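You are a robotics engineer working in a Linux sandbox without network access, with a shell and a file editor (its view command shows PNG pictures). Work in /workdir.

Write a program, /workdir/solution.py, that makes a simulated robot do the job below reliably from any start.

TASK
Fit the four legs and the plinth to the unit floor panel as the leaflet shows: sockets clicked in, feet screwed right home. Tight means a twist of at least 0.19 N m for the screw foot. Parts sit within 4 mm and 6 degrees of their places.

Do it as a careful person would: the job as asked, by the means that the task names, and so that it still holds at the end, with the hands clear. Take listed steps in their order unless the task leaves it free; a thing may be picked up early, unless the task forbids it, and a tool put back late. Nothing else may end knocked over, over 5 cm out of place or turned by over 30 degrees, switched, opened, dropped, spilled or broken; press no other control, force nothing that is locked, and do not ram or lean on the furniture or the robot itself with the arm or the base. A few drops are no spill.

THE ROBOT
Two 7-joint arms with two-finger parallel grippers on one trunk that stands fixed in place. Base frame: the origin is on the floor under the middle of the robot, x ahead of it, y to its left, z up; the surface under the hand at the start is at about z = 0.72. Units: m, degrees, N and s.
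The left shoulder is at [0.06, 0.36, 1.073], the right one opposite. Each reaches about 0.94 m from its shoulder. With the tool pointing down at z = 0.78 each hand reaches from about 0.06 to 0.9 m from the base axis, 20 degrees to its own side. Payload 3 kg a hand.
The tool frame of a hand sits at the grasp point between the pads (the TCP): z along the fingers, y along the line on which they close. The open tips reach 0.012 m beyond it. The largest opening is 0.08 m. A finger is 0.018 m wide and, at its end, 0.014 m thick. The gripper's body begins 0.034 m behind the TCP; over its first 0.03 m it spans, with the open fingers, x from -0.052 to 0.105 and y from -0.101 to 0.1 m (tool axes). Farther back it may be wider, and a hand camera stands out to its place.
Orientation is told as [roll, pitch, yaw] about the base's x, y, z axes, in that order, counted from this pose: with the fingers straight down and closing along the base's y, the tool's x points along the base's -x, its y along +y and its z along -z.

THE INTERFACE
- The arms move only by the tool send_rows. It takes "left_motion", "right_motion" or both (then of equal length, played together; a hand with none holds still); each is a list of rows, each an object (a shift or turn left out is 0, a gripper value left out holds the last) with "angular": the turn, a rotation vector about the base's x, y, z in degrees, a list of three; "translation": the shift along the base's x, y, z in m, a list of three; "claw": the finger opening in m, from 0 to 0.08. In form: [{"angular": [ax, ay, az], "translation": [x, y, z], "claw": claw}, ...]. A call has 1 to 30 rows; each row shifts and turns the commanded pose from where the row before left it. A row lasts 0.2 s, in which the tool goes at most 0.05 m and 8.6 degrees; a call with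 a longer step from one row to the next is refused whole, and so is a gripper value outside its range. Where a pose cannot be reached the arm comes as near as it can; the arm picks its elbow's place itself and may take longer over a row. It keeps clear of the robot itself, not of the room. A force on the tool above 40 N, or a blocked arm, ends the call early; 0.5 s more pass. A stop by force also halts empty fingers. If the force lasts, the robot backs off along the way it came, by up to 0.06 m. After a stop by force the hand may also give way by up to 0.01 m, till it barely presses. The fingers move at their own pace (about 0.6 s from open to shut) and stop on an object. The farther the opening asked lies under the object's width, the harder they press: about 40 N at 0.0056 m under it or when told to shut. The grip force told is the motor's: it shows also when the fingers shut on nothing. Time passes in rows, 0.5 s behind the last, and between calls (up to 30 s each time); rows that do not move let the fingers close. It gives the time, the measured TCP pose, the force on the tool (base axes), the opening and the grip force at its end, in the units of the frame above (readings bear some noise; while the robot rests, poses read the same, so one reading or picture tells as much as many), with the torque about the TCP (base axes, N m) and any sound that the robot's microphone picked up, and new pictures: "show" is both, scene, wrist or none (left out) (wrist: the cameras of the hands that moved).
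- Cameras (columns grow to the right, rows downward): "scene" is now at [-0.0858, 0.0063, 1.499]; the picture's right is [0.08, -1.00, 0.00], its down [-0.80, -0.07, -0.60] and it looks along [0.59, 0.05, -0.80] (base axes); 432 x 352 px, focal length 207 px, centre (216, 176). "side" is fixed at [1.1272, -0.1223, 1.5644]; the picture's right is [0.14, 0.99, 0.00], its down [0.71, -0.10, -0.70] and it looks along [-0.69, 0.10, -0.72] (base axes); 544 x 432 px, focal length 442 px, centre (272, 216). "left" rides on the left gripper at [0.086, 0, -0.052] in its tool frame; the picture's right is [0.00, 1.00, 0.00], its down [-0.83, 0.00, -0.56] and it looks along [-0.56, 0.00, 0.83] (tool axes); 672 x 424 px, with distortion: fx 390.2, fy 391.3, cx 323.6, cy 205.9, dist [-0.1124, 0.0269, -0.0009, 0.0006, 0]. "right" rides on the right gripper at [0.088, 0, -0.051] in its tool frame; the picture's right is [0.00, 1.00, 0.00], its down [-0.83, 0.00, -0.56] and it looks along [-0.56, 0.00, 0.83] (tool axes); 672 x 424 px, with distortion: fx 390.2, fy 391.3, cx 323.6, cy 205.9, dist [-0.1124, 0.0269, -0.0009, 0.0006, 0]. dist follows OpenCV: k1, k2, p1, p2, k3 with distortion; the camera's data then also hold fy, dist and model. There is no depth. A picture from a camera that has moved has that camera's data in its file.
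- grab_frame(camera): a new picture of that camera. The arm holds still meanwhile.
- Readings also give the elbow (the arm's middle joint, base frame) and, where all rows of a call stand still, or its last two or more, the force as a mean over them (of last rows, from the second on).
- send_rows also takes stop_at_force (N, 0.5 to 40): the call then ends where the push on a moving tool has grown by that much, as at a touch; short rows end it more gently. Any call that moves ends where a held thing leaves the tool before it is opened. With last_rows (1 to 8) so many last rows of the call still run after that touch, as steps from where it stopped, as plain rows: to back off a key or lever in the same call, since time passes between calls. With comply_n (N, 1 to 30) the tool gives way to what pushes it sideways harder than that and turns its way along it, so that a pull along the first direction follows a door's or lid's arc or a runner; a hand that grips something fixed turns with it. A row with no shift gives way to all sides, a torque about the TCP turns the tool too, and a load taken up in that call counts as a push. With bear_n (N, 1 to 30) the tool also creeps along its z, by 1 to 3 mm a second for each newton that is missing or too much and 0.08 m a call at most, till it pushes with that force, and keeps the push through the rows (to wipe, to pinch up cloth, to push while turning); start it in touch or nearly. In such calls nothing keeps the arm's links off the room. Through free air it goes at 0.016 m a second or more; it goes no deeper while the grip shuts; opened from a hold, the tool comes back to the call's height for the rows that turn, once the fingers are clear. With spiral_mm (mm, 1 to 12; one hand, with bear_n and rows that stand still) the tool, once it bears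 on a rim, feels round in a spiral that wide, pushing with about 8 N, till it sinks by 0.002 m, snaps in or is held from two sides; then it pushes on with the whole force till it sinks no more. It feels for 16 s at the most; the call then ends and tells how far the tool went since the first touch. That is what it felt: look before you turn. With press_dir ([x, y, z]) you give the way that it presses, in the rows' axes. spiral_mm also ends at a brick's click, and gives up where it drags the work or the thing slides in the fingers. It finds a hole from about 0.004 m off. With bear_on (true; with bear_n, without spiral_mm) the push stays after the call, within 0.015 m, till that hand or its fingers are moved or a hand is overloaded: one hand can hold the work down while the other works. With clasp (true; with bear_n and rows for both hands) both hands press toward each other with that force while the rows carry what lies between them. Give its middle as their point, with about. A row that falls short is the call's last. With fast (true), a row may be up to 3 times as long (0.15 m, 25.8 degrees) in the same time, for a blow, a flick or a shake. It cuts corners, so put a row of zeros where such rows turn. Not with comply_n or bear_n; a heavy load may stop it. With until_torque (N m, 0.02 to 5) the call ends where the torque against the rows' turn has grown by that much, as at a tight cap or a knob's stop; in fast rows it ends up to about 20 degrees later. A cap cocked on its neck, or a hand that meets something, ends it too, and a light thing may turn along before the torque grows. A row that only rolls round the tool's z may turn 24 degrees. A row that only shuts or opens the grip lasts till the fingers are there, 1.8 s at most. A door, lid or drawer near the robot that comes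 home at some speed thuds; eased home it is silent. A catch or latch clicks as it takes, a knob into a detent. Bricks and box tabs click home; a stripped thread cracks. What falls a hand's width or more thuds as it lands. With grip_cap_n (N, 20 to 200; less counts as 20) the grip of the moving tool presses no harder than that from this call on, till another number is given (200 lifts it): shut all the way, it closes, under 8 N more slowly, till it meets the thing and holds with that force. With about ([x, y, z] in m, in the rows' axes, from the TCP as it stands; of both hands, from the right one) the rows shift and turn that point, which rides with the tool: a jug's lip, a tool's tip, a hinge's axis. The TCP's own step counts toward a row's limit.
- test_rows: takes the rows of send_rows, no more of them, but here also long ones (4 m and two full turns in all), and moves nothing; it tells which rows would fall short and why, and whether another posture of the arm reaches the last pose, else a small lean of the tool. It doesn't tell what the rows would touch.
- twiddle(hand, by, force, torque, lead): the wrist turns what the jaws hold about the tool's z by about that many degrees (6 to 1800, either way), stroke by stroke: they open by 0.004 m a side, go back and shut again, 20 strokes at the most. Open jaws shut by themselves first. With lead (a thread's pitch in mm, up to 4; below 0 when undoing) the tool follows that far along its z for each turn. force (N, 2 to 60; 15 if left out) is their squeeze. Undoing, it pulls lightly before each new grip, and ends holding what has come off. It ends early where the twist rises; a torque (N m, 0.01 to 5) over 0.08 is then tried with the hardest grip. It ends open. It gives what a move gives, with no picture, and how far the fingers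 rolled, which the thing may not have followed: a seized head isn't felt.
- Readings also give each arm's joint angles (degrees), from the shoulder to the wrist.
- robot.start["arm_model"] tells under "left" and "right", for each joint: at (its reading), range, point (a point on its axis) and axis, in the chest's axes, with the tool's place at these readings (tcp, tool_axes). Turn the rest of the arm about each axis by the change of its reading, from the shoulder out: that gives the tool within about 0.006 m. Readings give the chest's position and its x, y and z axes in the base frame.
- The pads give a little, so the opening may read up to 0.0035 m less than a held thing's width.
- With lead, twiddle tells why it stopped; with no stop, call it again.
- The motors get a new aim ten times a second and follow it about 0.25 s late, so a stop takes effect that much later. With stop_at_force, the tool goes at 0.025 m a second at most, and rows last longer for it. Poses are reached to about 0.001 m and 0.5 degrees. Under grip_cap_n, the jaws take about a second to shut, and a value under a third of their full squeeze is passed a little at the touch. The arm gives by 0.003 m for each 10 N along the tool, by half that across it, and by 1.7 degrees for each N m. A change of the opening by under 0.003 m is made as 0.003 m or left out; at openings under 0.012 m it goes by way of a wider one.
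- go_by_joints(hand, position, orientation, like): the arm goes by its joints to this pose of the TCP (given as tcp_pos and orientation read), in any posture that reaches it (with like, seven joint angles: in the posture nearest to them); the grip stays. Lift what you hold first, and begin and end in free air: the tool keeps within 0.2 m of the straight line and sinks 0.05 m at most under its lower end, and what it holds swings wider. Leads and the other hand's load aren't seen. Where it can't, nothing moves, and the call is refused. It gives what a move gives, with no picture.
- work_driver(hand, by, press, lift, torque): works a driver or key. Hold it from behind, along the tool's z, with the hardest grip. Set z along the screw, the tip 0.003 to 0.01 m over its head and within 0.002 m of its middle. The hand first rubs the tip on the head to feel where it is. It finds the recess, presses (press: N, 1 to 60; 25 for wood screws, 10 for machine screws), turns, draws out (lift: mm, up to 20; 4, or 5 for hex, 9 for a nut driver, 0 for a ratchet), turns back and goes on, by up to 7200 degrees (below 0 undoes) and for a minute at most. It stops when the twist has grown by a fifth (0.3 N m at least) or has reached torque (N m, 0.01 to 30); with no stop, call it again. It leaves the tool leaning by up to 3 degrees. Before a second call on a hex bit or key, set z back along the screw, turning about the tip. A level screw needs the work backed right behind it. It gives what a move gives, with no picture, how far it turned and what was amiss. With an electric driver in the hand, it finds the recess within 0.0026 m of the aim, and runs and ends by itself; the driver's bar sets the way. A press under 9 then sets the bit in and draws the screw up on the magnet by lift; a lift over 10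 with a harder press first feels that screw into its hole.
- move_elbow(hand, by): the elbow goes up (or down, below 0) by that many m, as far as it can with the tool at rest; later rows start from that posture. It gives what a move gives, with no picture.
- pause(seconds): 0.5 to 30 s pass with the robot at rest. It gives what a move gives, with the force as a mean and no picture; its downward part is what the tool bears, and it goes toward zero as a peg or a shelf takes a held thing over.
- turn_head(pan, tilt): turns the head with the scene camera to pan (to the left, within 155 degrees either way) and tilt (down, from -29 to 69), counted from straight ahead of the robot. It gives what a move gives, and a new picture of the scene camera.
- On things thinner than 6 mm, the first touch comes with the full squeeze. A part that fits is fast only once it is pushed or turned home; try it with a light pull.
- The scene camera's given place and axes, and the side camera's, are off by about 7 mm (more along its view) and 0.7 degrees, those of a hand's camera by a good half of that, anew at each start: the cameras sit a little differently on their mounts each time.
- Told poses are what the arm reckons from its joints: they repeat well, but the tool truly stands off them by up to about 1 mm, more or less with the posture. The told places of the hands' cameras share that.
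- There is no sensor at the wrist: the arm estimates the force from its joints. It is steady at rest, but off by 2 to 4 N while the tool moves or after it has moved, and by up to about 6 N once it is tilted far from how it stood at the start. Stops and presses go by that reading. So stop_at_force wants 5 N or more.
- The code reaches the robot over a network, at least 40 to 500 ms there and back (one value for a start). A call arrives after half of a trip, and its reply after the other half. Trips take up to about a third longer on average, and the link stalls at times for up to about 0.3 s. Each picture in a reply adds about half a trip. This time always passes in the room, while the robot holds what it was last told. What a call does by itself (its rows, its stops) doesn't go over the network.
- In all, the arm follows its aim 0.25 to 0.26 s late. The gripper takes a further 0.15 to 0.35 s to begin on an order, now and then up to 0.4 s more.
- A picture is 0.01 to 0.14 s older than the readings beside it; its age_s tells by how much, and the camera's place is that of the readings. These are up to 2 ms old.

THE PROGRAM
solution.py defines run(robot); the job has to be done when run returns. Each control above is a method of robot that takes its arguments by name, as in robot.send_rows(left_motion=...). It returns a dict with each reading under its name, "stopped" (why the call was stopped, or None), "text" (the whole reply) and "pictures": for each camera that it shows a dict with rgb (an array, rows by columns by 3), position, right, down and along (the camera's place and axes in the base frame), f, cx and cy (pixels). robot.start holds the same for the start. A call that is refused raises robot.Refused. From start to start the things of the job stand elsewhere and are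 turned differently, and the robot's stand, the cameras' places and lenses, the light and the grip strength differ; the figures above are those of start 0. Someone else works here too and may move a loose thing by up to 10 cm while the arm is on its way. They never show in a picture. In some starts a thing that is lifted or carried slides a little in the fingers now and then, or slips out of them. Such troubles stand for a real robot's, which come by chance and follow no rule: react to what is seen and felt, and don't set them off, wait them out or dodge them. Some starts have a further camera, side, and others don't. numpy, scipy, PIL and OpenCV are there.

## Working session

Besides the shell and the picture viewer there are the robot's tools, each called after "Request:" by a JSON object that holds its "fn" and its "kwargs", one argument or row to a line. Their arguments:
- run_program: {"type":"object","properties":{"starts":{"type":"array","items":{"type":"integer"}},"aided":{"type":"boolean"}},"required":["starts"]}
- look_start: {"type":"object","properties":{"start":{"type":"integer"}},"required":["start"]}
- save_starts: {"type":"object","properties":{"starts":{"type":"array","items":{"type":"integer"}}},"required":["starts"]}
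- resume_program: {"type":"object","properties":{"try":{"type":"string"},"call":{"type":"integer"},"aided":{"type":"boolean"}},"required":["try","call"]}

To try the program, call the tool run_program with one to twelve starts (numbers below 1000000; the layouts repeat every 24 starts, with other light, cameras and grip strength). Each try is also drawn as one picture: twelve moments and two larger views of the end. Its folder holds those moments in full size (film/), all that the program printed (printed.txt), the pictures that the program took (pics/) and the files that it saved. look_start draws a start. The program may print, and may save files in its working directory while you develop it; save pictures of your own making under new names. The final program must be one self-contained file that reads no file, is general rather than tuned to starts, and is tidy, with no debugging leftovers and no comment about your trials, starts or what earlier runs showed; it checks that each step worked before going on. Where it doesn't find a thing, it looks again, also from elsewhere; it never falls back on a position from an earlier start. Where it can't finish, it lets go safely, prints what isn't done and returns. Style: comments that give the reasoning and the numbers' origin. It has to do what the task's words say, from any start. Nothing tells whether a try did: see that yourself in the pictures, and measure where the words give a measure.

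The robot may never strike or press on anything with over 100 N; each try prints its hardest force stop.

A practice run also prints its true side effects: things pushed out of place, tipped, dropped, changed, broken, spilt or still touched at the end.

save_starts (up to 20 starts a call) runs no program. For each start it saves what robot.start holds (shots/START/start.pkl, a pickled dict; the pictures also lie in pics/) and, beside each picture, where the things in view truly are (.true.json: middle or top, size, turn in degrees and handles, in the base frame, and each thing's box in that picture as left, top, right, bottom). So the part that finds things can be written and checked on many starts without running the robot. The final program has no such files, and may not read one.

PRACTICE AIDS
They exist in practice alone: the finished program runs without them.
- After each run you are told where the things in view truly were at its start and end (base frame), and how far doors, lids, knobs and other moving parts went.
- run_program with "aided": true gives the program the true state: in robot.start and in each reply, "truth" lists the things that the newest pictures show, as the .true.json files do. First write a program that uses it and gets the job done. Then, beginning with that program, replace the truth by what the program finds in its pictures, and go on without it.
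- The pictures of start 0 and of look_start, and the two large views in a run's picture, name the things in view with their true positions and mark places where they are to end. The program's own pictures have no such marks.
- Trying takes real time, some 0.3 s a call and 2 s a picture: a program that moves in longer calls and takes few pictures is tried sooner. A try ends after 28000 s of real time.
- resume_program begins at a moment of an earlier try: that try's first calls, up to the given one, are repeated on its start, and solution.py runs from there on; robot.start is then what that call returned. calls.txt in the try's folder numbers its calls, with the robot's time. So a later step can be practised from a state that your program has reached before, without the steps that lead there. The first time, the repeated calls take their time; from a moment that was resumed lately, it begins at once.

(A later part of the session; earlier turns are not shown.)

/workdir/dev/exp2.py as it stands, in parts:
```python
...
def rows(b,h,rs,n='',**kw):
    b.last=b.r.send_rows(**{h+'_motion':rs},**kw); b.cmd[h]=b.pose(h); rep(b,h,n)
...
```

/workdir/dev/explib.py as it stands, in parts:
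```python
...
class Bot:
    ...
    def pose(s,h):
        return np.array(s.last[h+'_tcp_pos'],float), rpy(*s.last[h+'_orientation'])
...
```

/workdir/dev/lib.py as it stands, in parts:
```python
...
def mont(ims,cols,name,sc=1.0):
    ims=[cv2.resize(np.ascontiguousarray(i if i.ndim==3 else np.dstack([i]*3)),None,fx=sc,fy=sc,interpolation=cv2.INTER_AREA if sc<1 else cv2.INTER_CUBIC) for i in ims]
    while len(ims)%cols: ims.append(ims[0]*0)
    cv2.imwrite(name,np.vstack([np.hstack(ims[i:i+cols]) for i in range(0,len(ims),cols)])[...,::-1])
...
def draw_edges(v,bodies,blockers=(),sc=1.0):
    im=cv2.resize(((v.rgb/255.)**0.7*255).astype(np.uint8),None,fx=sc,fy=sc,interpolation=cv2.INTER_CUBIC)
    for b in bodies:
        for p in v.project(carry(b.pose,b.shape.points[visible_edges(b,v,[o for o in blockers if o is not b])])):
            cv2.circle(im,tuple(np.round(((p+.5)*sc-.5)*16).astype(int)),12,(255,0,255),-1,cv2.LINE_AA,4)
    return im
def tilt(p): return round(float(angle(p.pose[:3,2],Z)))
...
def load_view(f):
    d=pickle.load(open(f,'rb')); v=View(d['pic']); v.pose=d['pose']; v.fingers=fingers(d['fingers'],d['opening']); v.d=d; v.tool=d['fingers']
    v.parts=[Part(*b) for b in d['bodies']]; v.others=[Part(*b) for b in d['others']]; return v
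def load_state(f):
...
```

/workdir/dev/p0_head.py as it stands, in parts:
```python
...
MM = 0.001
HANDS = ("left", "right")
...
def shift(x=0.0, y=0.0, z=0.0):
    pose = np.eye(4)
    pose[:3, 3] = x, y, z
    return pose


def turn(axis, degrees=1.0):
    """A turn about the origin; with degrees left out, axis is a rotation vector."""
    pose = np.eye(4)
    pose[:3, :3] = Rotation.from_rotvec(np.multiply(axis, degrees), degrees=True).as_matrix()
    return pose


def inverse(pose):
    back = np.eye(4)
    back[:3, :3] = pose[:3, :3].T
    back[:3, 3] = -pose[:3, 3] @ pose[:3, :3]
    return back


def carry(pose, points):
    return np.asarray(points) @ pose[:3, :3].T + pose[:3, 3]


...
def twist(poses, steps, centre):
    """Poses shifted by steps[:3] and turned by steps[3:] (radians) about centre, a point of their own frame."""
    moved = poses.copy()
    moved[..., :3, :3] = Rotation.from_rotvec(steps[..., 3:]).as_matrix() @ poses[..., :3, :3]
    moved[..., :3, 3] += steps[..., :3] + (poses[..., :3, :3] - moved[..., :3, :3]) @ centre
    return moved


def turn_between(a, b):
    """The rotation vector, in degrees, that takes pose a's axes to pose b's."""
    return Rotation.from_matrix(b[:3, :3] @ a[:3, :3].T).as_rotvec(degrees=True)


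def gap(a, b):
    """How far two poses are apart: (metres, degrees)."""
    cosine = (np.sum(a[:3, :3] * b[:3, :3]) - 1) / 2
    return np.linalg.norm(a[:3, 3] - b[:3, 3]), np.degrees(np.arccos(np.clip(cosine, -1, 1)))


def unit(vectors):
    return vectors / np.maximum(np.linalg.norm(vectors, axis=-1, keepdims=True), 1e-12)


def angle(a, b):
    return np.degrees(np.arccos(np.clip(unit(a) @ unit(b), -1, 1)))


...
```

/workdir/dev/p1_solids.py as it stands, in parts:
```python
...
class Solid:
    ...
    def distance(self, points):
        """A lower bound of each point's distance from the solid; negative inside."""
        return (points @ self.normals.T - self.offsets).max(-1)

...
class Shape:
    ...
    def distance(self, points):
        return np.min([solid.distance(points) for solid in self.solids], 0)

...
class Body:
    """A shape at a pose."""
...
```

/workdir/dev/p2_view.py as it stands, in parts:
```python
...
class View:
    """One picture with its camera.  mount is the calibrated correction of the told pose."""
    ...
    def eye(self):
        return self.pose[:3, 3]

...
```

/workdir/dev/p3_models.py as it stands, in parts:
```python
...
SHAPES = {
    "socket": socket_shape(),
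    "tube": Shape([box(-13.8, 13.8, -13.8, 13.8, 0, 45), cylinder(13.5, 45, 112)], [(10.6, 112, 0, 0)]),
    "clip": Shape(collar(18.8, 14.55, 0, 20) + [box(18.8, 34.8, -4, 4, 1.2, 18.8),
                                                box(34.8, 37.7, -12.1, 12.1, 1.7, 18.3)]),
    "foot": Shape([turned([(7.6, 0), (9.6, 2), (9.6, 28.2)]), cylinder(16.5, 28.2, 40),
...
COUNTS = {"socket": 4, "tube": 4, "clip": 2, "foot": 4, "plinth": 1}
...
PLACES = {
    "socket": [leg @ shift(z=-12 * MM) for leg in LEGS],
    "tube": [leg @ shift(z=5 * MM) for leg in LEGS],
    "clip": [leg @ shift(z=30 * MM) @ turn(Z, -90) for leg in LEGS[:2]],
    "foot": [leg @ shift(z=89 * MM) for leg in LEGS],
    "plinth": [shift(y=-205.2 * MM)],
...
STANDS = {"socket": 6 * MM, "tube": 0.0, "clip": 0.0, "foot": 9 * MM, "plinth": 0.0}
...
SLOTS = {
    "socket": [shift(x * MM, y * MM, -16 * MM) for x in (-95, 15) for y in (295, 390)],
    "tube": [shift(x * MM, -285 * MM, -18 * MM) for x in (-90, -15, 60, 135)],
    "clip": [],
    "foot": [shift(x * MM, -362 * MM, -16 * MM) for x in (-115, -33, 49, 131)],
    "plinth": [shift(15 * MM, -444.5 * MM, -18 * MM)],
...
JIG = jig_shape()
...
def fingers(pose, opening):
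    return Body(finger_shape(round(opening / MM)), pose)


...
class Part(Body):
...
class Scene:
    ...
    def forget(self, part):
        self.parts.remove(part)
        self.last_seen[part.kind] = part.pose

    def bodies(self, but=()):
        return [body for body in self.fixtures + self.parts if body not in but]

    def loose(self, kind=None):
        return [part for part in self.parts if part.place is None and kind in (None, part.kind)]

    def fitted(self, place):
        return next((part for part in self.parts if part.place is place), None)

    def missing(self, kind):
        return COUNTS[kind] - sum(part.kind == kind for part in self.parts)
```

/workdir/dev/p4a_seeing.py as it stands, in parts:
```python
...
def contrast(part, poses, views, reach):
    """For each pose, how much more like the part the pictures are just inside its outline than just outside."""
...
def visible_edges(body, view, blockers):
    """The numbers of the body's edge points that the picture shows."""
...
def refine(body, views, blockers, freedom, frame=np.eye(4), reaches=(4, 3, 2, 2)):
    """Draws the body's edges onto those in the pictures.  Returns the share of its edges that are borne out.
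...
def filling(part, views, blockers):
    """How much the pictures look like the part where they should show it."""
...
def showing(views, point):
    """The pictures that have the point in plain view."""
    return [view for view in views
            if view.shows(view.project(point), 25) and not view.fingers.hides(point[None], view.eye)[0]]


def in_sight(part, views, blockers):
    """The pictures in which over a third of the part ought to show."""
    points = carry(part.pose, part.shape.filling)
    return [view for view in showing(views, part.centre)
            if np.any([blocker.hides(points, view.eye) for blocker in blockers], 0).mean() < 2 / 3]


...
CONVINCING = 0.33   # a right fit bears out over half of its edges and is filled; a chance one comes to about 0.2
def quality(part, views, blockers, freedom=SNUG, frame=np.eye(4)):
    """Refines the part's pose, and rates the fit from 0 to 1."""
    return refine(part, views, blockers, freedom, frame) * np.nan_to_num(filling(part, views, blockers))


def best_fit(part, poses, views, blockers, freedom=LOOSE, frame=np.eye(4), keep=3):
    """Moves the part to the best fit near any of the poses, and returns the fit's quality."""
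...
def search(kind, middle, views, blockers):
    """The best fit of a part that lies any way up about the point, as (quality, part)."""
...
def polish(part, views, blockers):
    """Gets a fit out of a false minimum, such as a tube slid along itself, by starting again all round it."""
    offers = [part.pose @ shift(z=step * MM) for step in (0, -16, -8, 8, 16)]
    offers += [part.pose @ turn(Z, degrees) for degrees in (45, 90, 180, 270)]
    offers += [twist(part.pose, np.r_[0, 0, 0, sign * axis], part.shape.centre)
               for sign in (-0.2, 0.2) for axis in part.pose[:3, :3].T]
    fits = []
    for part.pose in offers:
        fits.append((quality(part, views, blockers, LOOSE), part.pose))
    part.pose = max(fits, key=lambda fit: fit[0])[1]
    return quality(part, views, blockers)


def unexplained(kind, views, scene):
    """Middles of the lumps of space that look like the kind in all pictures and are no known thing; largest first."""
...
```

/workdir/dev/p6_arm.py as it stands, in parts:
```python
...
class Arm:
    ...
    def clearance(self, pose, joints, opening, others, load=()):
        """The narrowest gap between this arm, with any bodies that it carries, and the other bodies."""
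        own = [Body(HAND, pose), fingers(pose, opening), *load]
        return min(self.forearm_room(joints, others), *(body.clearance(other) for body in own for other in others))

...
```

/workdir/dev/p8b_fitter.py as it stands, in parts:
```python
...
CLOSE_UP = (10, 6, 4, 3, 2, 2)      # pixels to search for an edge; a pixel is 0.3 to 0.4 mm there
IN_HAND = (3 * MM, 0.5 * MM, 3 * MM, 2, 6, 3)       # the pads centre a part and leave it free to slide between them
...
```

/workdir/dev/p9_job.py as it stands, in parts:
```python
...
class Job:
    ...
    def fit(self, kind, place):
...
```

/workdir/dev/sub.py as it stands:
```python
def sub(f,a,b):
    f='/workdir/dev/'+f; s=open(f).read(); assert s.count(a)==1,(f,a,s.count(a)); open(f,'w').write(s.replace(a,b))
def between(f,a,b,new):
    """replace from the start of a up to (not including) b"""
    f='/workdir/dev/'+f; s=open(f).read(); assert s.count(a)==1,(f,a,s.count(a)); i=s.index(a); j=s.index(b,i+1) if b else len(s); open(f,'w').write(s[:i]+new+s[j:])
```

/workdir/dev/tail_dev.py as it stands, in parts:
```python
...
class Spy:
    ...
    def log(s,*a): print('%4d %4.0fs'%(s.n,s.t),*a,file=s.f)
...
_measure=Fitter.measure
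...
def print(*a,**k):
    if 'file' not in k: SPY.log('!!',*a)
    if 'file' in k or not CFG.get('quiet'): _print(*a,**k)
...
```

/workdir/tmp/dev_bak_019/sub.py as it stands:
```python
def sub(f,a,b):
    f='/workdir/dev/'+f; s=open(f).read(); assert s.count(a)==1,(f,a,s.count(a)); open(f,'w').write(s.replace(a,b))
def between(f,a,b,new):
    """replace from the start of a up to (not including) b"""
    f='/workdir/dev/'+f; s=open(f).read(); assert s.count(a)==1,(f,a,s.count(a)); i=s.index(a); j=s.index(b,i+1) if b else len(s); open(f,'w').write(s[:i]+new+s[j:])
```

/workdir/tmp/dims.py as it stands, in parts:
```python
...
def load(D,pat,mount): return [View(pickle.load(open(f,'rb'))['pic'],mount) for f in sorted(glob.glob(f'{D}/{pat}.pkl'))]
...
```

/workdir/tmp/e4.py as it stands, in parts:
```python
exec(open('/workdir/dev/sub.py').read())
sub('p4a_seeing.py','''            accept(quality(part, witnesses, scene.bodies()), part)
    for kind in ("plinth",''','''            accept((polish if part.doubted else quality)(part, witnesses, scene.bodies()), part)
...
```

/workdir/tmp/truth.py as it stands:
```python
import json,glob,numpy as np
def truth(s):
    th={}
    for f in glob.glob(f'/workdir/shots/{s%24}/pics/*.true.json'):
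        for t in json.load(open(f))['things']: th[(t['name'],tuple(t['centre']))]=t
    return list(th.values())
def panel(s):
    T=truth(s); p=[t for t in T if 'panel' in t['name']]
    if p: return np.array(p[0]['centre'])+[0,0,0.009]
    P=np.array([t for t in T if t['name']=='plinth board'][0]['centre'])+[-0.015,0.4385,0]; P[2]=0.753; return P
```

View /workdir/tmp/a.png

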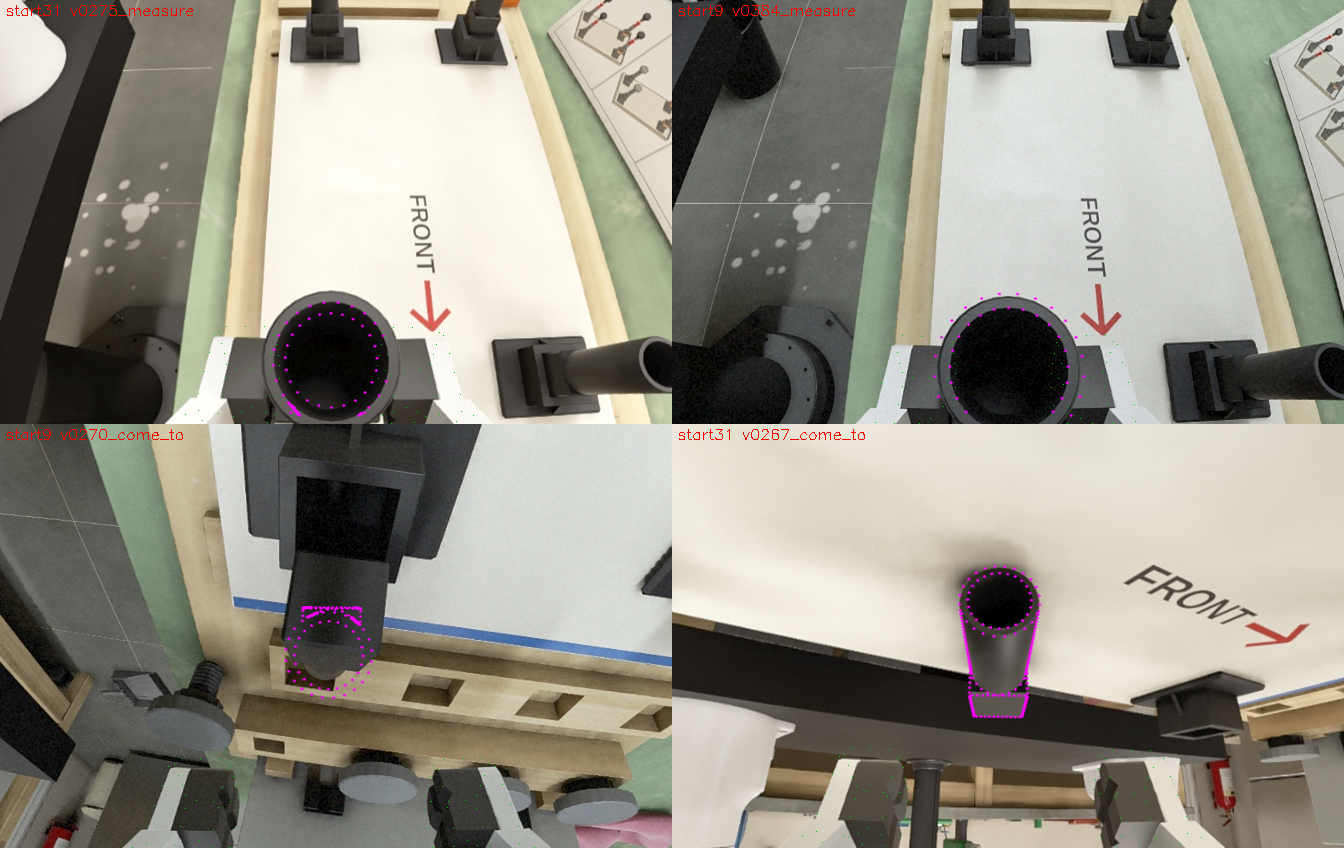

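```bash
cd /workdir; awk '/FIT socket 0/,/FIT socket 1/' runs/020_start30/log.txt | head -9| cut -c1-150; ls runs/020_start9/pics | sed -n '120,135p' | tr '\n' ' '; ls runs/020_start9/pics | wc -l; cat runs/020_start9/pics/$(ls runs/020_start9/pics | grep json | sed -n 60p) | head -c 700; echo; sed -n '247,258p' runs/020_start9/calls.txt | tr '\n' ';'; cat dev/p2_view.py
```

```text
  65   90s == FIT socket 0 real 145
  65   90s   plan left direct from [  2.4 471.2 -14. ] tilt 24 tool 6/30 c4.2 w40
  69  120s    come_to socket q0.61 moved [ 0.3 -0.3  1. ] [-0.1 -0.1 -0. ] 
  72  125s    homed True [ 0.1  0.2 -0.2] [-0.  0. -0.]
  74  129s    taken w40.0
  78  136s    measure socket True q0.47 moved [ 5.6 -0.1 -3.3] [ 0.2 -2.  -0.1] 
  78  136s    sight [ 0.   0.6 -0.3] hold [22.3 -0.2 26.4]
  78  136s !! Trying again: the socket sits askew in the hand.
  82  146s    measure socket True q0.49 moved [-5.3  0.6  3.8] [0.1 2.2 0.1] 
258_left.png 260_left.json 260_left.png 262_left.json 262_left.png 264_left.json 264_left.png 267_left.json 267_left.png 276_left.json 276_left.png 278_left.json 278_left.png 286_left.json 286_left.png 288_left.json 262
{"position": [0.5372, 0.2117, 1.0743], "right": [0.3013, 0.9535, -0.0001], "down": [0.9508, -0.3004, 0.0753], "along": [0.0718, -0.0228, -0.9971], "f": 390.2, "cx": 323.6, "cy": 205.9, "fy": 391.3, "dist": [-0.1124, 0.0269, -0.0009, 0.0006, 0], "model": "radial", "age_s": 0.03}
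247 494.9 s grab_frame;248 498.8 s go_by_joints;249 498.9 s grab_frame;250 501.6 s go_by_joints;251 501.8 s grab_frame;252 504.4 s go_by_joints;253 504.6 s grab_frame;254 507.1 s go_by_joints;255 507.2 s grab_frame;256 509.9 s go_by_joints;257 510.0 s grab_frame;258 518.1 s go_by_joints;# --------------------------------------------------------------- pictures

class View:
    """One picture with its camera.  mount is the calibrated correction of the told pose."""

    def __init__(self, picture, mount=np.eye(4)):
        self.rgb = np.ascontiguousarray(picture["rgb"])
        self.height, self.width = self.rgb.shape[:2]
        self.focal = np.array([picture["f"], picture.get("fy", picture["f"])])
        self.middle = np.array([picture["cx"], picture["cy"]])
        self.lens = np.array(picture.get("dist", np.zeros(5)), float)
        self.told = shift(*picture["position"])
        axes = np.transpose([picture["right"], picture["down"], picture["along"]])
        self.told[:3, :3] = Rotation.from_matrix(axes).as_matrix()
        self.pose = self.told @ mount
        self.colours = self.rgb.astype(np.float32)
        self.fingers = None     # of a hand's camera: the fingers in front of it
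        self.likenesses = {}

    @property
    def eye(self):
        return self.pose[:3, 3]

    def project(self, points, pose=None):
        """Pixels of points in the base frame; points off to the side land off the picture."""
        pose = self.pose if pose is None else pose
        local = (points - pose[:3, 3]) @ pose[:3, :3]
        flat = np.clip(local[..., :2] / np.maximum(local[..., 2:], 1e-3), -1.6, 1.6)
        x, y = flat[..., 0], flat[..., 1]
        k1, k2, p1, p2, k3 = self.lens
        r2 = x * x + y * y
        gain = 1 + r2 * (k1 + r2 * (k2 + r2 * k3))
        bent = np.stack([x * gain + 2 * p1 * x * y + p2 * (r2 + 2 * x * x),
                         y * gain + 2 * p2 * x * y + p1 * (r2 + 2 * y * y)], -1)
        return bent * self.focal + self.middle

    def on_plane(self, pixels, z):
        """Where the pixels' rays meet the level plane at height z."""
        bent = (np.reshape(pixels, (-1, 1, 2)) - self.middle) / self.focal
        flat = cv2.undistortPoints(bent, np.eye(3), self.lens).reshape(-1, 2)
        rays = np.c_[flat, np.ones(len(flat))] @ self.pose[:3, :3].T
        return self.eye + rays * ((z - self.eye[2]) / rays[:, 2])[:, None]

    def shows(self, pixels, border=2):
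        return np.all((pixels >= border) & (pixels <= (self.width - 1 - border, self.height - 1 - border)), -1)

    def draw(self, body):
        """The body's silhouette as a mask."""
        mask = np.zeros((self.height, self.width), np.uint8)
        for solid in body.shape.solids:
            pixels = np.round(self.project(carry(body.pose, solid.corners)) * 16).astype(np.int32)
            cv2.fillConvexPoly(mask, cv2.convexHull(pixels), 1, shift=4)
        return mask


def sample(image, pixels):
    """The image's values at sub-pixel places, given as an array of rows by columns by 2."""
    return cv2.remap(image, pixels.astype(np.float32), None, cv2.INTER_LINEAR, borderMode=cv2.BORDER_REPLICATE)
```

```bash
cd /workdir; cat > tmp/t16.py <<'E'
exec(open('/workdir/dev/lib.py').read())
fs=[f for f in sorted(glob.glob('runs/01[89]*/v*_measure.pkl')+glob.glob('runs/020*/v*_measure.pkl')) if not any(b in f for b in('019_start41','019_start24','020_start29','020_start32'))]
out=[]
for f in fs[int(sys.argv[1])::2]:
    run=f.split('/v')[0]; n=int(f.split('/v')[1][:4])
    prev=[l for l in open(run+'/log.txt') if l[:4].strip().isdigit() and int(l[:4])<n and ('taken' in l or 'measure' in l)]
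    if 'taken' not in prev[-1]: continue
    v=load_view(f); old,p=v.parts; tool=v.tool; hold=inverse(tool)@p.pose
    bl=[o for o in v.others if not(o.kind==p.kind and np.linalg.norm(o.centre-old.centre)<.002)]+[Body(JIG,v.d['bench'])]
    down=unit(-tool[2,:3]*(1,0,1)); rows=[]
    for slide,lean in itertools.product(range(-20,26,5),[0] if p.kind=='plinth' else range(-24,25,8)):
        s=Part(p.kind,tool@shift(*(slide*MM*down))@turn(Y,lean)@hold)
        sh=refine(s,[v],bl,IN_HAND,tool,CLOSE_UP)
        entry=np.linalg.norm(s.pose[:3,3]-p.pose[:3,3]); tcp=carry(inverse(tool)@s.pose@inverse(hold),np.zeros(3))
        rows.append((slide,lean,sh,contrast(s,s.pose[None],[v],1.5*MM)[0],np.nan_to_num(filling(s,[v],bl)),tcp@down*1000,(turn_between(p.pose,s.pose)@tool[:3,:3])[1],entry*1000,len(visible_edges(s,v,bl))))
    out.append((f,p.kind,round(angle(tool[:3,2],-Z)),np.array(rows)))
pickle.dump(out,open('tmp/meas%s.pkl'%sys.argv[1],'wb'))
E
(timeout 570 python3 tmp/t16.py 0 &  timeout 570 python3 tmp/t16.py 1; wait); ls -la tmp/meas*
```

```text
-rw-r--r-- 1 agent agent 1248922 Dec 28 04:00 tmp/meas0.pkl
-rw-r--r-- 1 agent agent 1240584 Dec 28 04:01 tmp/meas1.pkl
```

```bash
cd /workdir; cat > tmp/t17.py <<'E'
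import pickle,numpy as np,itertools
np.set_printoptions(precision=2,suppress=True,linewidth=170)
D=pickle.load(open('tmp/meas0.pkl','rb'))+pickle.load(open('tmp/meas1.pkl','rb')); print(len(D))
def pick(r,prior,lam,ps,pl,pm):
    m=(r[:,0]>=prior)&(r[:,0]<=prior+25); c=r[m]
    sc=c[:,2]+lam*c[:,3]-ps*(np.abs(c[:,5]-prior)>3)-pl*np.minimum(1,np.abs(c[:,6])/8)-pm*np.abs(c[:,5]-prior)
    return c[np.argmax(sc)]
if __name__=='__main__':
  for lam,ps,pl,pm in itertools.product((0,.3,.6,1),(.05,.1),(.05,.15),(0,)):
    o=[]
    for prior in (0,-10,-20):
        e=np.array([pick(r,prior,lam,ps,pl,pm)[7] for f,k,t,r in D]); o.append(((e>2).sum(),(e>3.5).sum(),(e>6).sum()))
    print(lam,ps,pl,pm,[tuple(map(int,x)) for x in o])
  for f,k,t,r in D:
    b=pick(r,0,.6,.1,.15,0)
    if b[7]>3.5: print(f[5:-12],k,t,b[2:], 'zero',r[(r[:,0]==0)&(r[:,1]==0)][0,2:])
E
python3 tmp/t17.py
```

```text
511
0 0.05 0.05 0 [(67, 26, 16), (70, 24, 13), (69, 21, 9)]
0 0.05 0.15 0 [(58, 19, 9), (67, 19, 8), (67, 19, 7)]
0 0.1 0.05 0 [(67, 26, 16), (71, 25, 14), (70, 22, 10)]
0 0.1 0.15 0 [(56, 17, 7), (68, 20, 9), (68, 20, 8)]
0.3 0.05 0.05 0 [(67, 26, 16), (70, 23, 12), (69, 20, 8)]
0.3 0.05 0.15 0 [(55, 17, 7), (61, 15, 7), (61, 15, 6)]
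0.3 0.1 0.05 0 [(64, 23, 13), (71, 24, 13), (70, 21, 9)]
0.3 0.1 0.15 0 [(55, 17, 7), (62, 16, 8), (61, 15, 6)]
0.6 0.05 0.05 0 [(65, 25, 16), (65, 20, 12), (64, 17, 8)]
0.6 0.05 0.15 0 [(52, 15, 7), (59, 14, 7), (59, 14, 6)]
0.6 0.1 0.05 0 [(60, 20, 11), (66, 22, 14), (65, 18, 9)]
0.6 0.1 0.15 0 [(52, 15, 7), (60, 16, 9), (60, 15, 7)]
1 0.05 0.05 0 [(66, 24, 16), (70, 23, 14), (69, 19, 10)]
1 0.05 0.15 0 [(53, 16, 8), (58, 15, 8), (59, 16, 7)]
1 0.1 0.05 0 [(61, 19, 11), (71, 24, 15), (70, 20, 11)]
1 0.1 0.15 0 [(53, 16, 8), (59, 16, 9), (59, 16, 7)]
019_start25/v0155 tube 0 [  0.67   0.45   0.99  10.76  -0.12  10.87 162.  ] zero [  0.63   0.45   0.99   8.69   0.28   8.79 160.  ]
019_start42/v0210 tube 0 [  0.54   0.32   0.99  -1.53  -4.31   4.4  122.  ] zero [  0.54   0.32   0.99  -1.53  -4.31   4.4  122.  ]
019_start44/v0077 socket 15 [  0.69   0.45   1.     5.3    0.52   5.32 396.  ] zero [  0.27   0.19   0.98   1.5   -2.82   4.52 377.  ]
019_start44/v0378 foot 15 [  0.52   0.17   0.93  -0.62   4.76   3.9  110.  ] zero [  0.47   0.14   0.94  -0.94   4.24   3.37 111.  ]
020_start35/v0180 tube 0 [  0.59   0.5    0.99  17.96  -0.55  17.95 181.  ] zero [  0.38   0.21   0.98   1.3   -2.26   2.37 141.  ]
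020_start9/v0292 tube 30 [  0.29   0.04   1.     0.4  -23.08  34.27  35.  ] zero [  0.22   0.     0.78   1.27  -5.99   4.78 150.  ]
018_start1/v0208 tube 15 [  0.61   0.57   1.    22.29   0.13  22.3  198.  ] zero [  0.4    0.32   0.96   0.38  -2.14   2.18 138.  ]
018_start1/v0294 clip 30 [  0.86   0.64   0.99   3.68  -3.78   4.87 202.  ] zero [  0.86   0.64   0.99   3.68  -3.78   4.87 202.  ]
018_start12/v0192 tube 15 [  0.68   0.29   0.99   6.02   0.21   6.07 156.  ] zero [  0.68   0.29   0.99   6.02   0.21   6.07 156.  ]
018_start4/v0658 plinth 0 [ 0.61  0.    1.   -3.87 -1.43  4.21 23.  ] zero [ 0.61  0.    1.   -3.87 -1.43  4.21 23.  ]
019_start25/v0668 plinth 0 [ 0.73  0.02  0.99 19.69  0.67 19.71 43.  ] zero [ 0.24 -0.02  1.   -1.07  1.21  1.83 26.  ]
019_start33/v0238 tube 60 [ 0.54  0.02  0.99  2.23  1.61  3.88 52.  ] zero [ 0.54  0.02  0.99  1.94  1.63  3.72 52.  ]
019_start40/v0075 socket 0 [  0.61   0.4    1.     4.45  -0.77   4.51 325.  ] zero [  0.29   0.25   1.     4.09   2.48   4.51 326.  ]
020_start35/v0222 tube 68 [ 0.47  0.2   0.86  0.28 -6.67  6.67 98.  ] zero [  0.21   0.09   0.87  -1.74   2.09   4.69 109.  ]
020_start36/v0505 foot 60 [  0.43   0.36   0.68  -3.64  -4.11   4.85 201.  ] zero [  0.24   0.14   0.6    1.53   5.88   3.77 222.  ]
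```

```bash
cd /workdir; python3 - <<'E'
exec(open('/workdir/dev/sub.py').read())
between('p8b_fitter.py','''        blockers, fits = self.scene.bodies([arm.load]), []''','''        if share > 0.25:''','''        load, fits = arm.load, []
        down = unit(-arm.pose[2, :3] * (1, 0, 1))
        # The camera looks down on the plinth's edge, which shows no turn; held over its middle, it hangs straight.
        for slide, lean in itertools.product(range(0, 26, 5), [0] if load.kind == "plinth" else range(-16, 17, 8)):
            seen = Part(load.kind, arm.pose @ shift(*(slide * MM * down)) @ turn(Y, lean) @ arm.hold)
            share = refine(seen, [view], self.scene.bodies([load]), IN_HAND, arm.pose, CLOSE_UP)
            slid, turned_by = gap(arm.pose, seen.pose @ inverse(arm.hold))
            # Colour tells the outline from edges inside it; and a slide or turn has to be borne out clearly.
            merit = share + 0.6 * contrast(seen, seen.pose[None], [view], 1.5 * MM)[0]
            fits.append((merit - 0.1 * (slid > 3 * MM) - 0.15 * min(1, turned_by / 8), share, seen.pose))
        _, share, pose = max(fits, key=lambda fit: fit[0])
''')
E
cat >> dev/lib.py <<'E'
import json
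def load_pics(run,a,b,job):
    vs=[]
    for f in sorted(glob.glob(f'/workdir/runs/{run}/pics/*.json'),key=lambda f:int(os.path.basename(f).split('_')[0])):
        n,h=os.path.basename(f)[:-5].split('_')[:2]
        if a<=int(n)<=b and h in HANDS:
            pic=json.load(open(f)); pic['rgb']=cv2.imread(f[:-4]+'png')[...,::-1]; arm=job.scene.arms[HANDS.index(h)]
            v=View(pic,arm.mount); v.fingers=fingers(v.told@inverse(arm.camera),0.05); v.n=int(n); vs.append(v)
    return vs
E
cat > tmp/t18.py <<'E'
exec(open('/workdir/dev/lib.py').read())
job=load_state('runs/020_start9/state_tube1.pkl'); sc=job.scene; sc.parts.remove(sc.loose('tube')[0])
vs=load_pics('020_start9',248,257,job); print([v.n for v in vs])
for m in itertools.islice(unexplained('tube',vs,sc),3):
    r,p=search('tube',m,showing(vs,m),sc.bodies()); print(carry(inverse(sc.bench),m)*1000,r,tilt(p),carry(inverse(sc.bench),p.centre)*1000,len(showing(vs,m)))
    if r>.3: best=p
mont([draw_edges(v,[best],sc.bodies()) for v in vs],3,'tmp/a.png',.7)
for k in COUNTS: print(k,len(SHAPES[k].filling))
print((SHAPES['foot'].filling[:,2]<.028).mean())
E
python3 tmp/t18.py
```

```text
[256]Traceback (most recent call last):
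  File "/workdir/tmp/t18.py", line 7, in <module>
    mont([draw_edges(v,[best],sc.bodies()) for v in vs],3,'tmp/a.png',.7)
                        ^^^^
NameError: name 'best' is not defined
```

View /workdir/tmp/a.png

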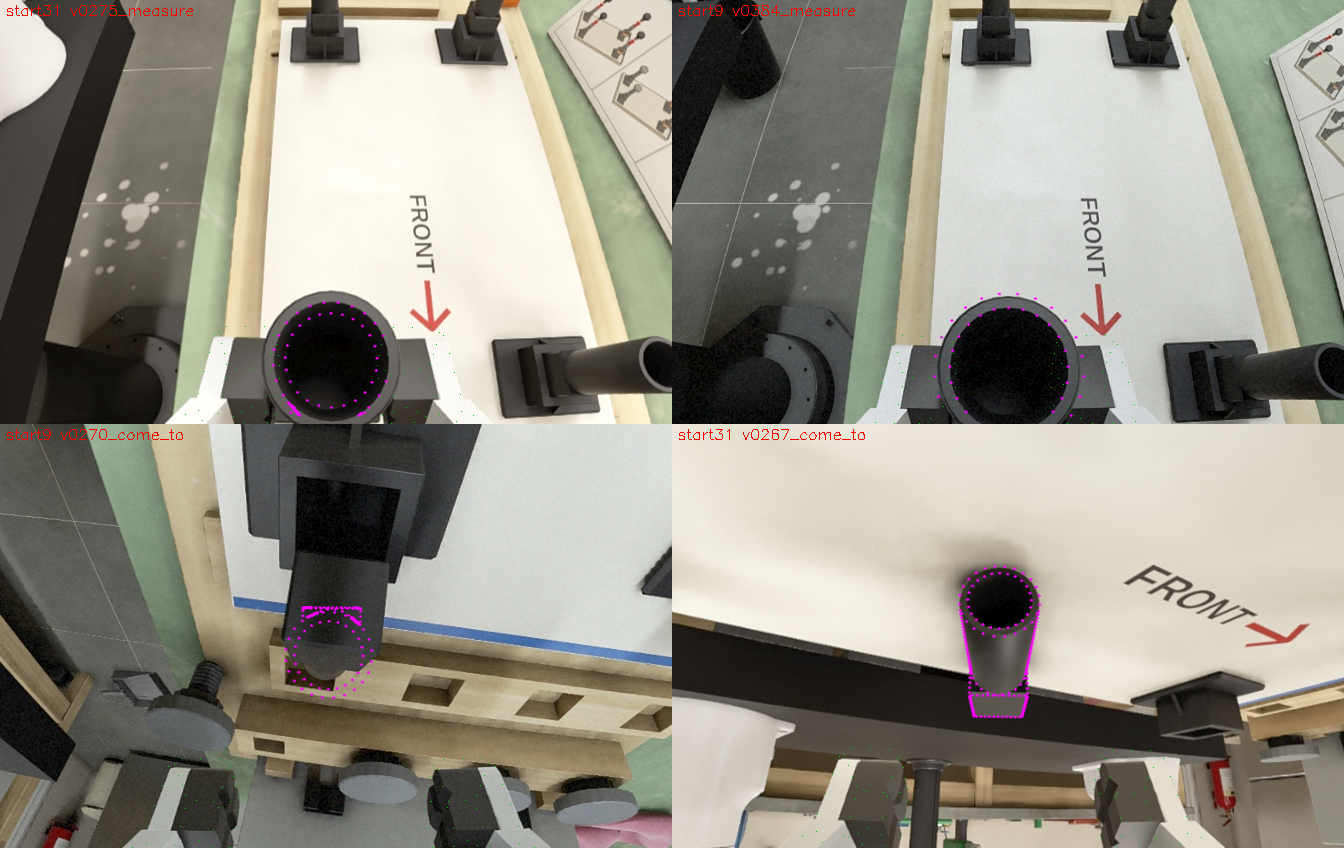

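```bash
cd /workdir; grep -c grab_frame runs/020_start9/calls.txt; grep -n grab_frame runs/020_start9/calls.txt | cut -d: -f2 | cut -d' ' -f1 | sed -n '58,80p' | tr '\n' ' '; echo; ls runs/020_start9/pics | grep json | sort -n | sed -n '58,86p' | tr '\n' ' '
```

```text
126
227 230 238 240 247 249 251 253 255 257 259 261 263 265 267 270 273 275 277 279 281 285 292 
247_right.json 256_left.json 258_left.json 260_left.json 262_left.json 264_left.json 267_left.json 276_left.json 278_left.json 286_left.json 288_left.json 290_left.json 292_left.json 294_left.json 296_left.json 299_left.json 301_left.json 303_left.json 305_left.json 307_left.json 310_left.json 313_right.json 315_right.json 318_right.json 320_right.json 322_right.json 326_left.json 333_left.json 336_left.json 
```

```bash
cd /workdir; sed -i 's/248,257/286,294/' tmp/t18.py; python3 tmp/t18.py
```

```text
[286, 288, 290, 292, 294]
[ -83.56 -218.2    27.11] 0.6860200739413169 120 [ -81.85 -214.38   23.64] 4
[-208.07 -158.5     5.49] 0.0 125 [-208.32 -156.37   -7.44] 5
[-198.1  -175.32   84.43] 0.0 152 [-190.95 -173.84   74.57] 5
socket 120
tube 120
clip 120
foot 120
plinth 120
0.16666666666666666
```

View /workdir/tmp/a.png

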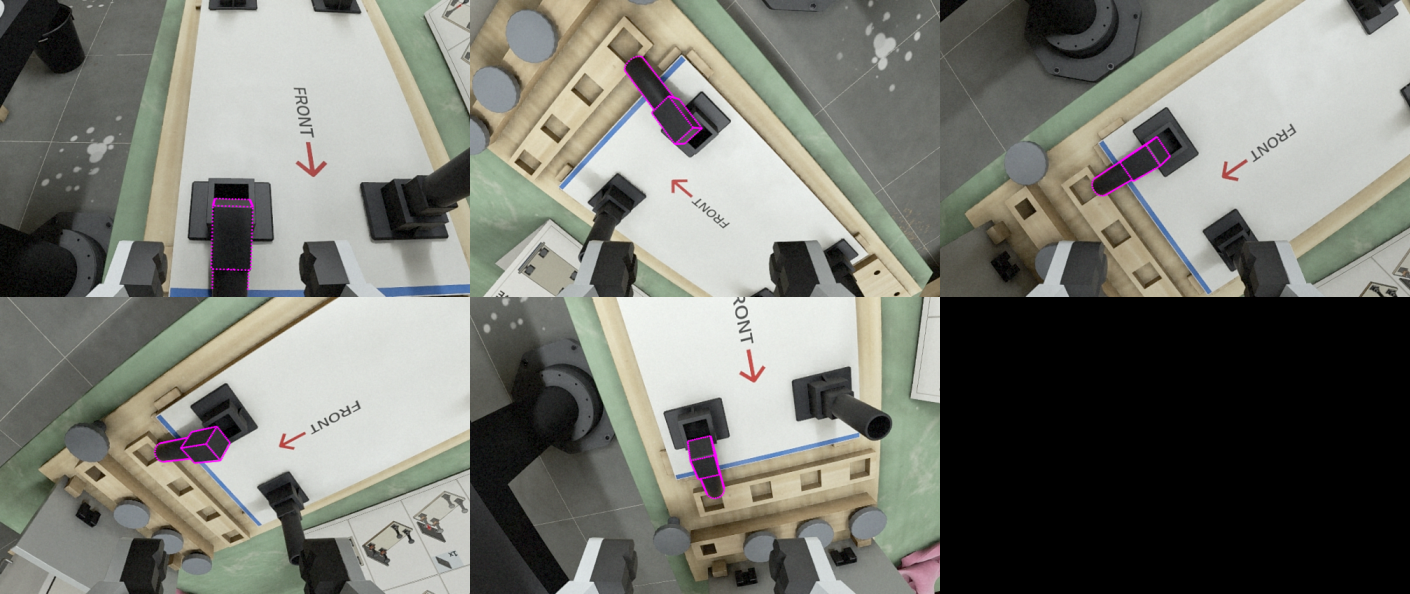

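```bash
cd /workdir; python3 - <<'E'
exec(open('/workdir/dev/sub.py').read())
sub('p4a_seeing.py','''    offers += [twist(part.pose, np.r_[0, 0, 0, sign * axis], part.shape.centre)
               for sign in (-0.2, 0.2) for axis in part.pose[:3, :3].T]
''','''    offers += [twist(part.pose, np.r_[0, 0, 0, radians * axis], part.shape.centre)
               for radians in (-0.2, 0.2, np.pi) for axis in part.pose[:3, :3].T]
''')
E
cat > tmp/t18.py <<'E'
exec(open('/workdir/dev/lib.py').read())
job=load_state('runs/020_start9/state_tube1.pkl'); sc=job.scene; sc.parts.remove(sc.loose('tube')[0])
vs=load_pics('020_start9',286,294,job); r=np.random.default_rng(0)
m0=next(unexplained('tube',vs,sc)); o=[]
for i in range(30):
    m=m0+r.normal(0,.007,3); q,p=search('tube',m,showing(vs,m),sc.bodies())
    ins=np.any([b.shape.distance(carry(inverse(b.pose)@p.pose,p.shape.filling))<0 for b in sc.bodies()],0).mean()
    o.append((round(q,2),tilt(p),round(float(ins),2)))
print(sorted(o))
E
python3 tmp/t18.py
```

```text
[(np.float64(0.36), 48, 0.18), (np.float64(0.37), 45, 0.04), (np.float64(0.37), 47, 0.14), (np.float64(0.41), 126, 0.03), (np.float64(0.44), 124, 0.02), (np.float64(0.52), 119, 0.04), (np.float64(0.68), 120, 0.0), (np.float64(0.68), 120, 0.0), (np.float64(0.68), 120, 0.0), (np.float64(0.68), 120, 0.0), (np.float64(0.68), 120, 0.0), (np.float64(0.68), 120, 0.0), (np.float64(0.68), 120, 0.0), (np.float64(0.68), 120, 0.0), (np.float64(0.68), 120, 0.0), (np.float64(0.68), 120, 0.0), (np.float64(0.68), 120, 0.0), (np.float64(0.69), 120, 0.0), (np.float64(0.69), 120, 0.0), (np.float64(0.69), 120, 0.0), (np.float64(0.69), 120, 0.0), (np.float64(0.69), 120, 0.0), (np.float64(0.69), 120, 0.0), (np.float64(0.69), 120, 0.0), (np.float64(0.69), 120, 0.0), (np.float64(0.69), 120, 0.0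), (np.float64(0.69), 120, 0.0), (np.float64(0.69), 120, 0.0), (np.float64(0.69), 120, 0.0), (np.float64(0.69), 120, 0.0)]
```

```bash
cd /workdir; python3 - <<'E'
exec(open('/workdir/dev/sub.py').read())
between('p4a_seeing.py','''    part = Part(kind, np.eye(4))
    poses = np.tile''','''def polish(''','''    fits, random = [], np.random.default_rng(0)
    for _ in range(5):
        part, poses = Part(kind, np.eye(4)), np.tile(np.eye(4), (2500, 1, 1))
        poses[:, :3, :3] = Rotation.random(len(poses), random).as_matrix()
        poses[:, :3, 3] = random.normal(middle, 7 * MM * bool(fits)) - poses[:, :3, :3] @ part.shape.filling.mean(0)
        promising = np.argsort(-contrast(part, poses, views, 6 * MM))[:60]
        rating = best_fit(part, poses[promising], views, blockers, keep=6)
        fits.append((polish(part, views, blockers) if rating > CONVINCING / 2 else rating, part))
        # A middling fit may be a false minimum, so the search starts afresh a little to the side.
        if not CONVINCING / 2 < max(rating for rating, _ in fits) < 0.6:
            break
    return max(fits, key=lambda fit: fit[0])


''')
between('p4a_seeing.py','''def take_stock(scene, views):''','''    if scene.missing("plinth"):''','''def has_room(part, scene):
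    """Whether a part can lie where it seems to.

    The models of racks and tubes lack their holes, and up to a sixth of a part may stand in those.
    """
    points = carry(part.pose, part.shape.filling)
    sunk = np.any([body.shape.distance(carry(inverse(body.pose), points)) < 0 for body in scene.bodies()], 0)
    others = [other for other in scene.parts if (part.kind, other.kind) != ("foot", "tube")]
    return sunk.mean() < 0.25 and all(part.clearance(other) > -4 * MM for other in others)


def take_stock(scene, views):
    """Brings the scene's loose parts up to date with new pictures."""
    def accept(rating, part):
        if rating > CONVINCING and has_room(part, scene):
            scene.parts.append(part)

    for part in scene.loose():
        witnesses = in_sight(part, views, scene.bodies([part]))
        if len(witnesses) >= 2:
            scene.forget(part)
            rating = quality(part, witnesses, scene.bodies())
            if part.kind != "plinth" and CONVINCING < rating and (part.doubted or rating < 0.5):
                rival = search(part.kind, carry(part.pose, part.shape.filling.mean(0)), witnesses, scene.bodies())
                if rival[0] > rating:
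                    rating, part.pose = rival[0], rival[1].pose
            accept(rating, part)
    for kind in ("plinth", "tube", "socket", "foot", "clip"):
        # A part that went missing while it was being fitted may well have landed in its place.
        places = [shift(z=STANDS[kind]) @ place for place in PLACES[kind]
                  if kind in scene.last_seen and not scene.fitted(place)]
        for part in (Part(kind, scene.bench @ spot) for spot in SLOTS[kind] + places):
            if scene.missing(kind) and len(showing(views, part.centre)) >= 2:
                accept(quality(part, showing(views, part.centre), scene.bodies()), part)
''')
E
time python3 tmp/t18.py | sed 's/np.float64//g'; cat > tmp/t19.py <<'E'
exec(open('/workdir/dev/lib.py').read())
job=load_state('runs/020_start9/state_socket0.pkl'); sc=job.scene; sc.parts=[]
def sunk(part,bodies):
    pts=carry(part.pose,part.shape.filling); return np.any([b.shape.distance(carry(inverse(b.pose),pts))<0 for b in bodies],0).mean()
for k in COUNTS:
    print(k,'slot',[round(sunk(Part(k,sc.bench@shift(z=-.002)@s),sc.bodies()),2) for s in SLOTS[k]],end=' ')
    p=Part(k,sc.bench@shift(z=-.002)@PLACES[k][0]); print('place',round(sunk(p,sc.bodies()),2),'dup',[round(sunk(Part(k,p.pose@shift(*d)),[p]),2) for d in ((0,0,.006),(0,0,.009),(.005,0,0),(0,.005,0),(.003,.003,.003))])
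    sc.parts.append(Part(k,sc.bench@PLACES[k][0]))
E
python3 tmp/t19.py | sed 's/np.float64//g'
```

```text
[((0.68), 120, 0.0), ((0.68), 120, 0.0), ((0.68), 120, 0.0), ((0.68), 120, 0.0), ((0.68), 120, 0.0), ((0.68), 120, 0.0), ((0.68), 120, 0.0), ((0.68), 120, 0.0), ((0.68), 120, 0.0), ((0.68), 120, 0.0), ((0.68), 120, 0.0), ((0.69), 120, 0.0), ((0.69), 120, 0.0), ((0.69), 120, 0.0), ((0.69), 120, 0.0), ((0.69), 120, 0.0), ((0.69), 120, 0.0), ((0.69), 120, 0.0), ((0.69), 120, 0.0), ((0.69), 120, 0.0), ((0.69), 120, 0.0), ((0.69), 120, 0.0), ((0.69), 120, 0.0), ((0.69), 120, 0.0), ((0.69), 120, 0.0), ((0.69), 120, 0.0), ((0.69), 120, 0.0), ((0.69), 120, 0.0), ((0.69), 120, 0.0), ((0.69), 120, 0.0)]
socket slot [(0.21), (0.21), (0.21), (0.21)] place 0.21 dup [(0.51), (0.41), (0.72), (0.76), (0.43)]
tube slot [(0.17), (0.17), (0.17), (0.17)] place 0.0 dup [(0.92), (0.88), (0.81), (0.75), (0.78)]
clip slot [] place 0.02 dup [(0.72), (0.52), (0.68), (0.47), (0.32)]
foot slot [(0.19), (0.19), (0.19), (0.19)] place 0.18 dup [(0.64), (0.44), (0.82), (0.9), (0.78)]
plinth slot [(0.0)] place 0.0 dup [(0.94), (0.93), (0.98), (0.7), (0.85)]
real	0m41.101s
user	0m48.682s
sys	0m0.227s
```

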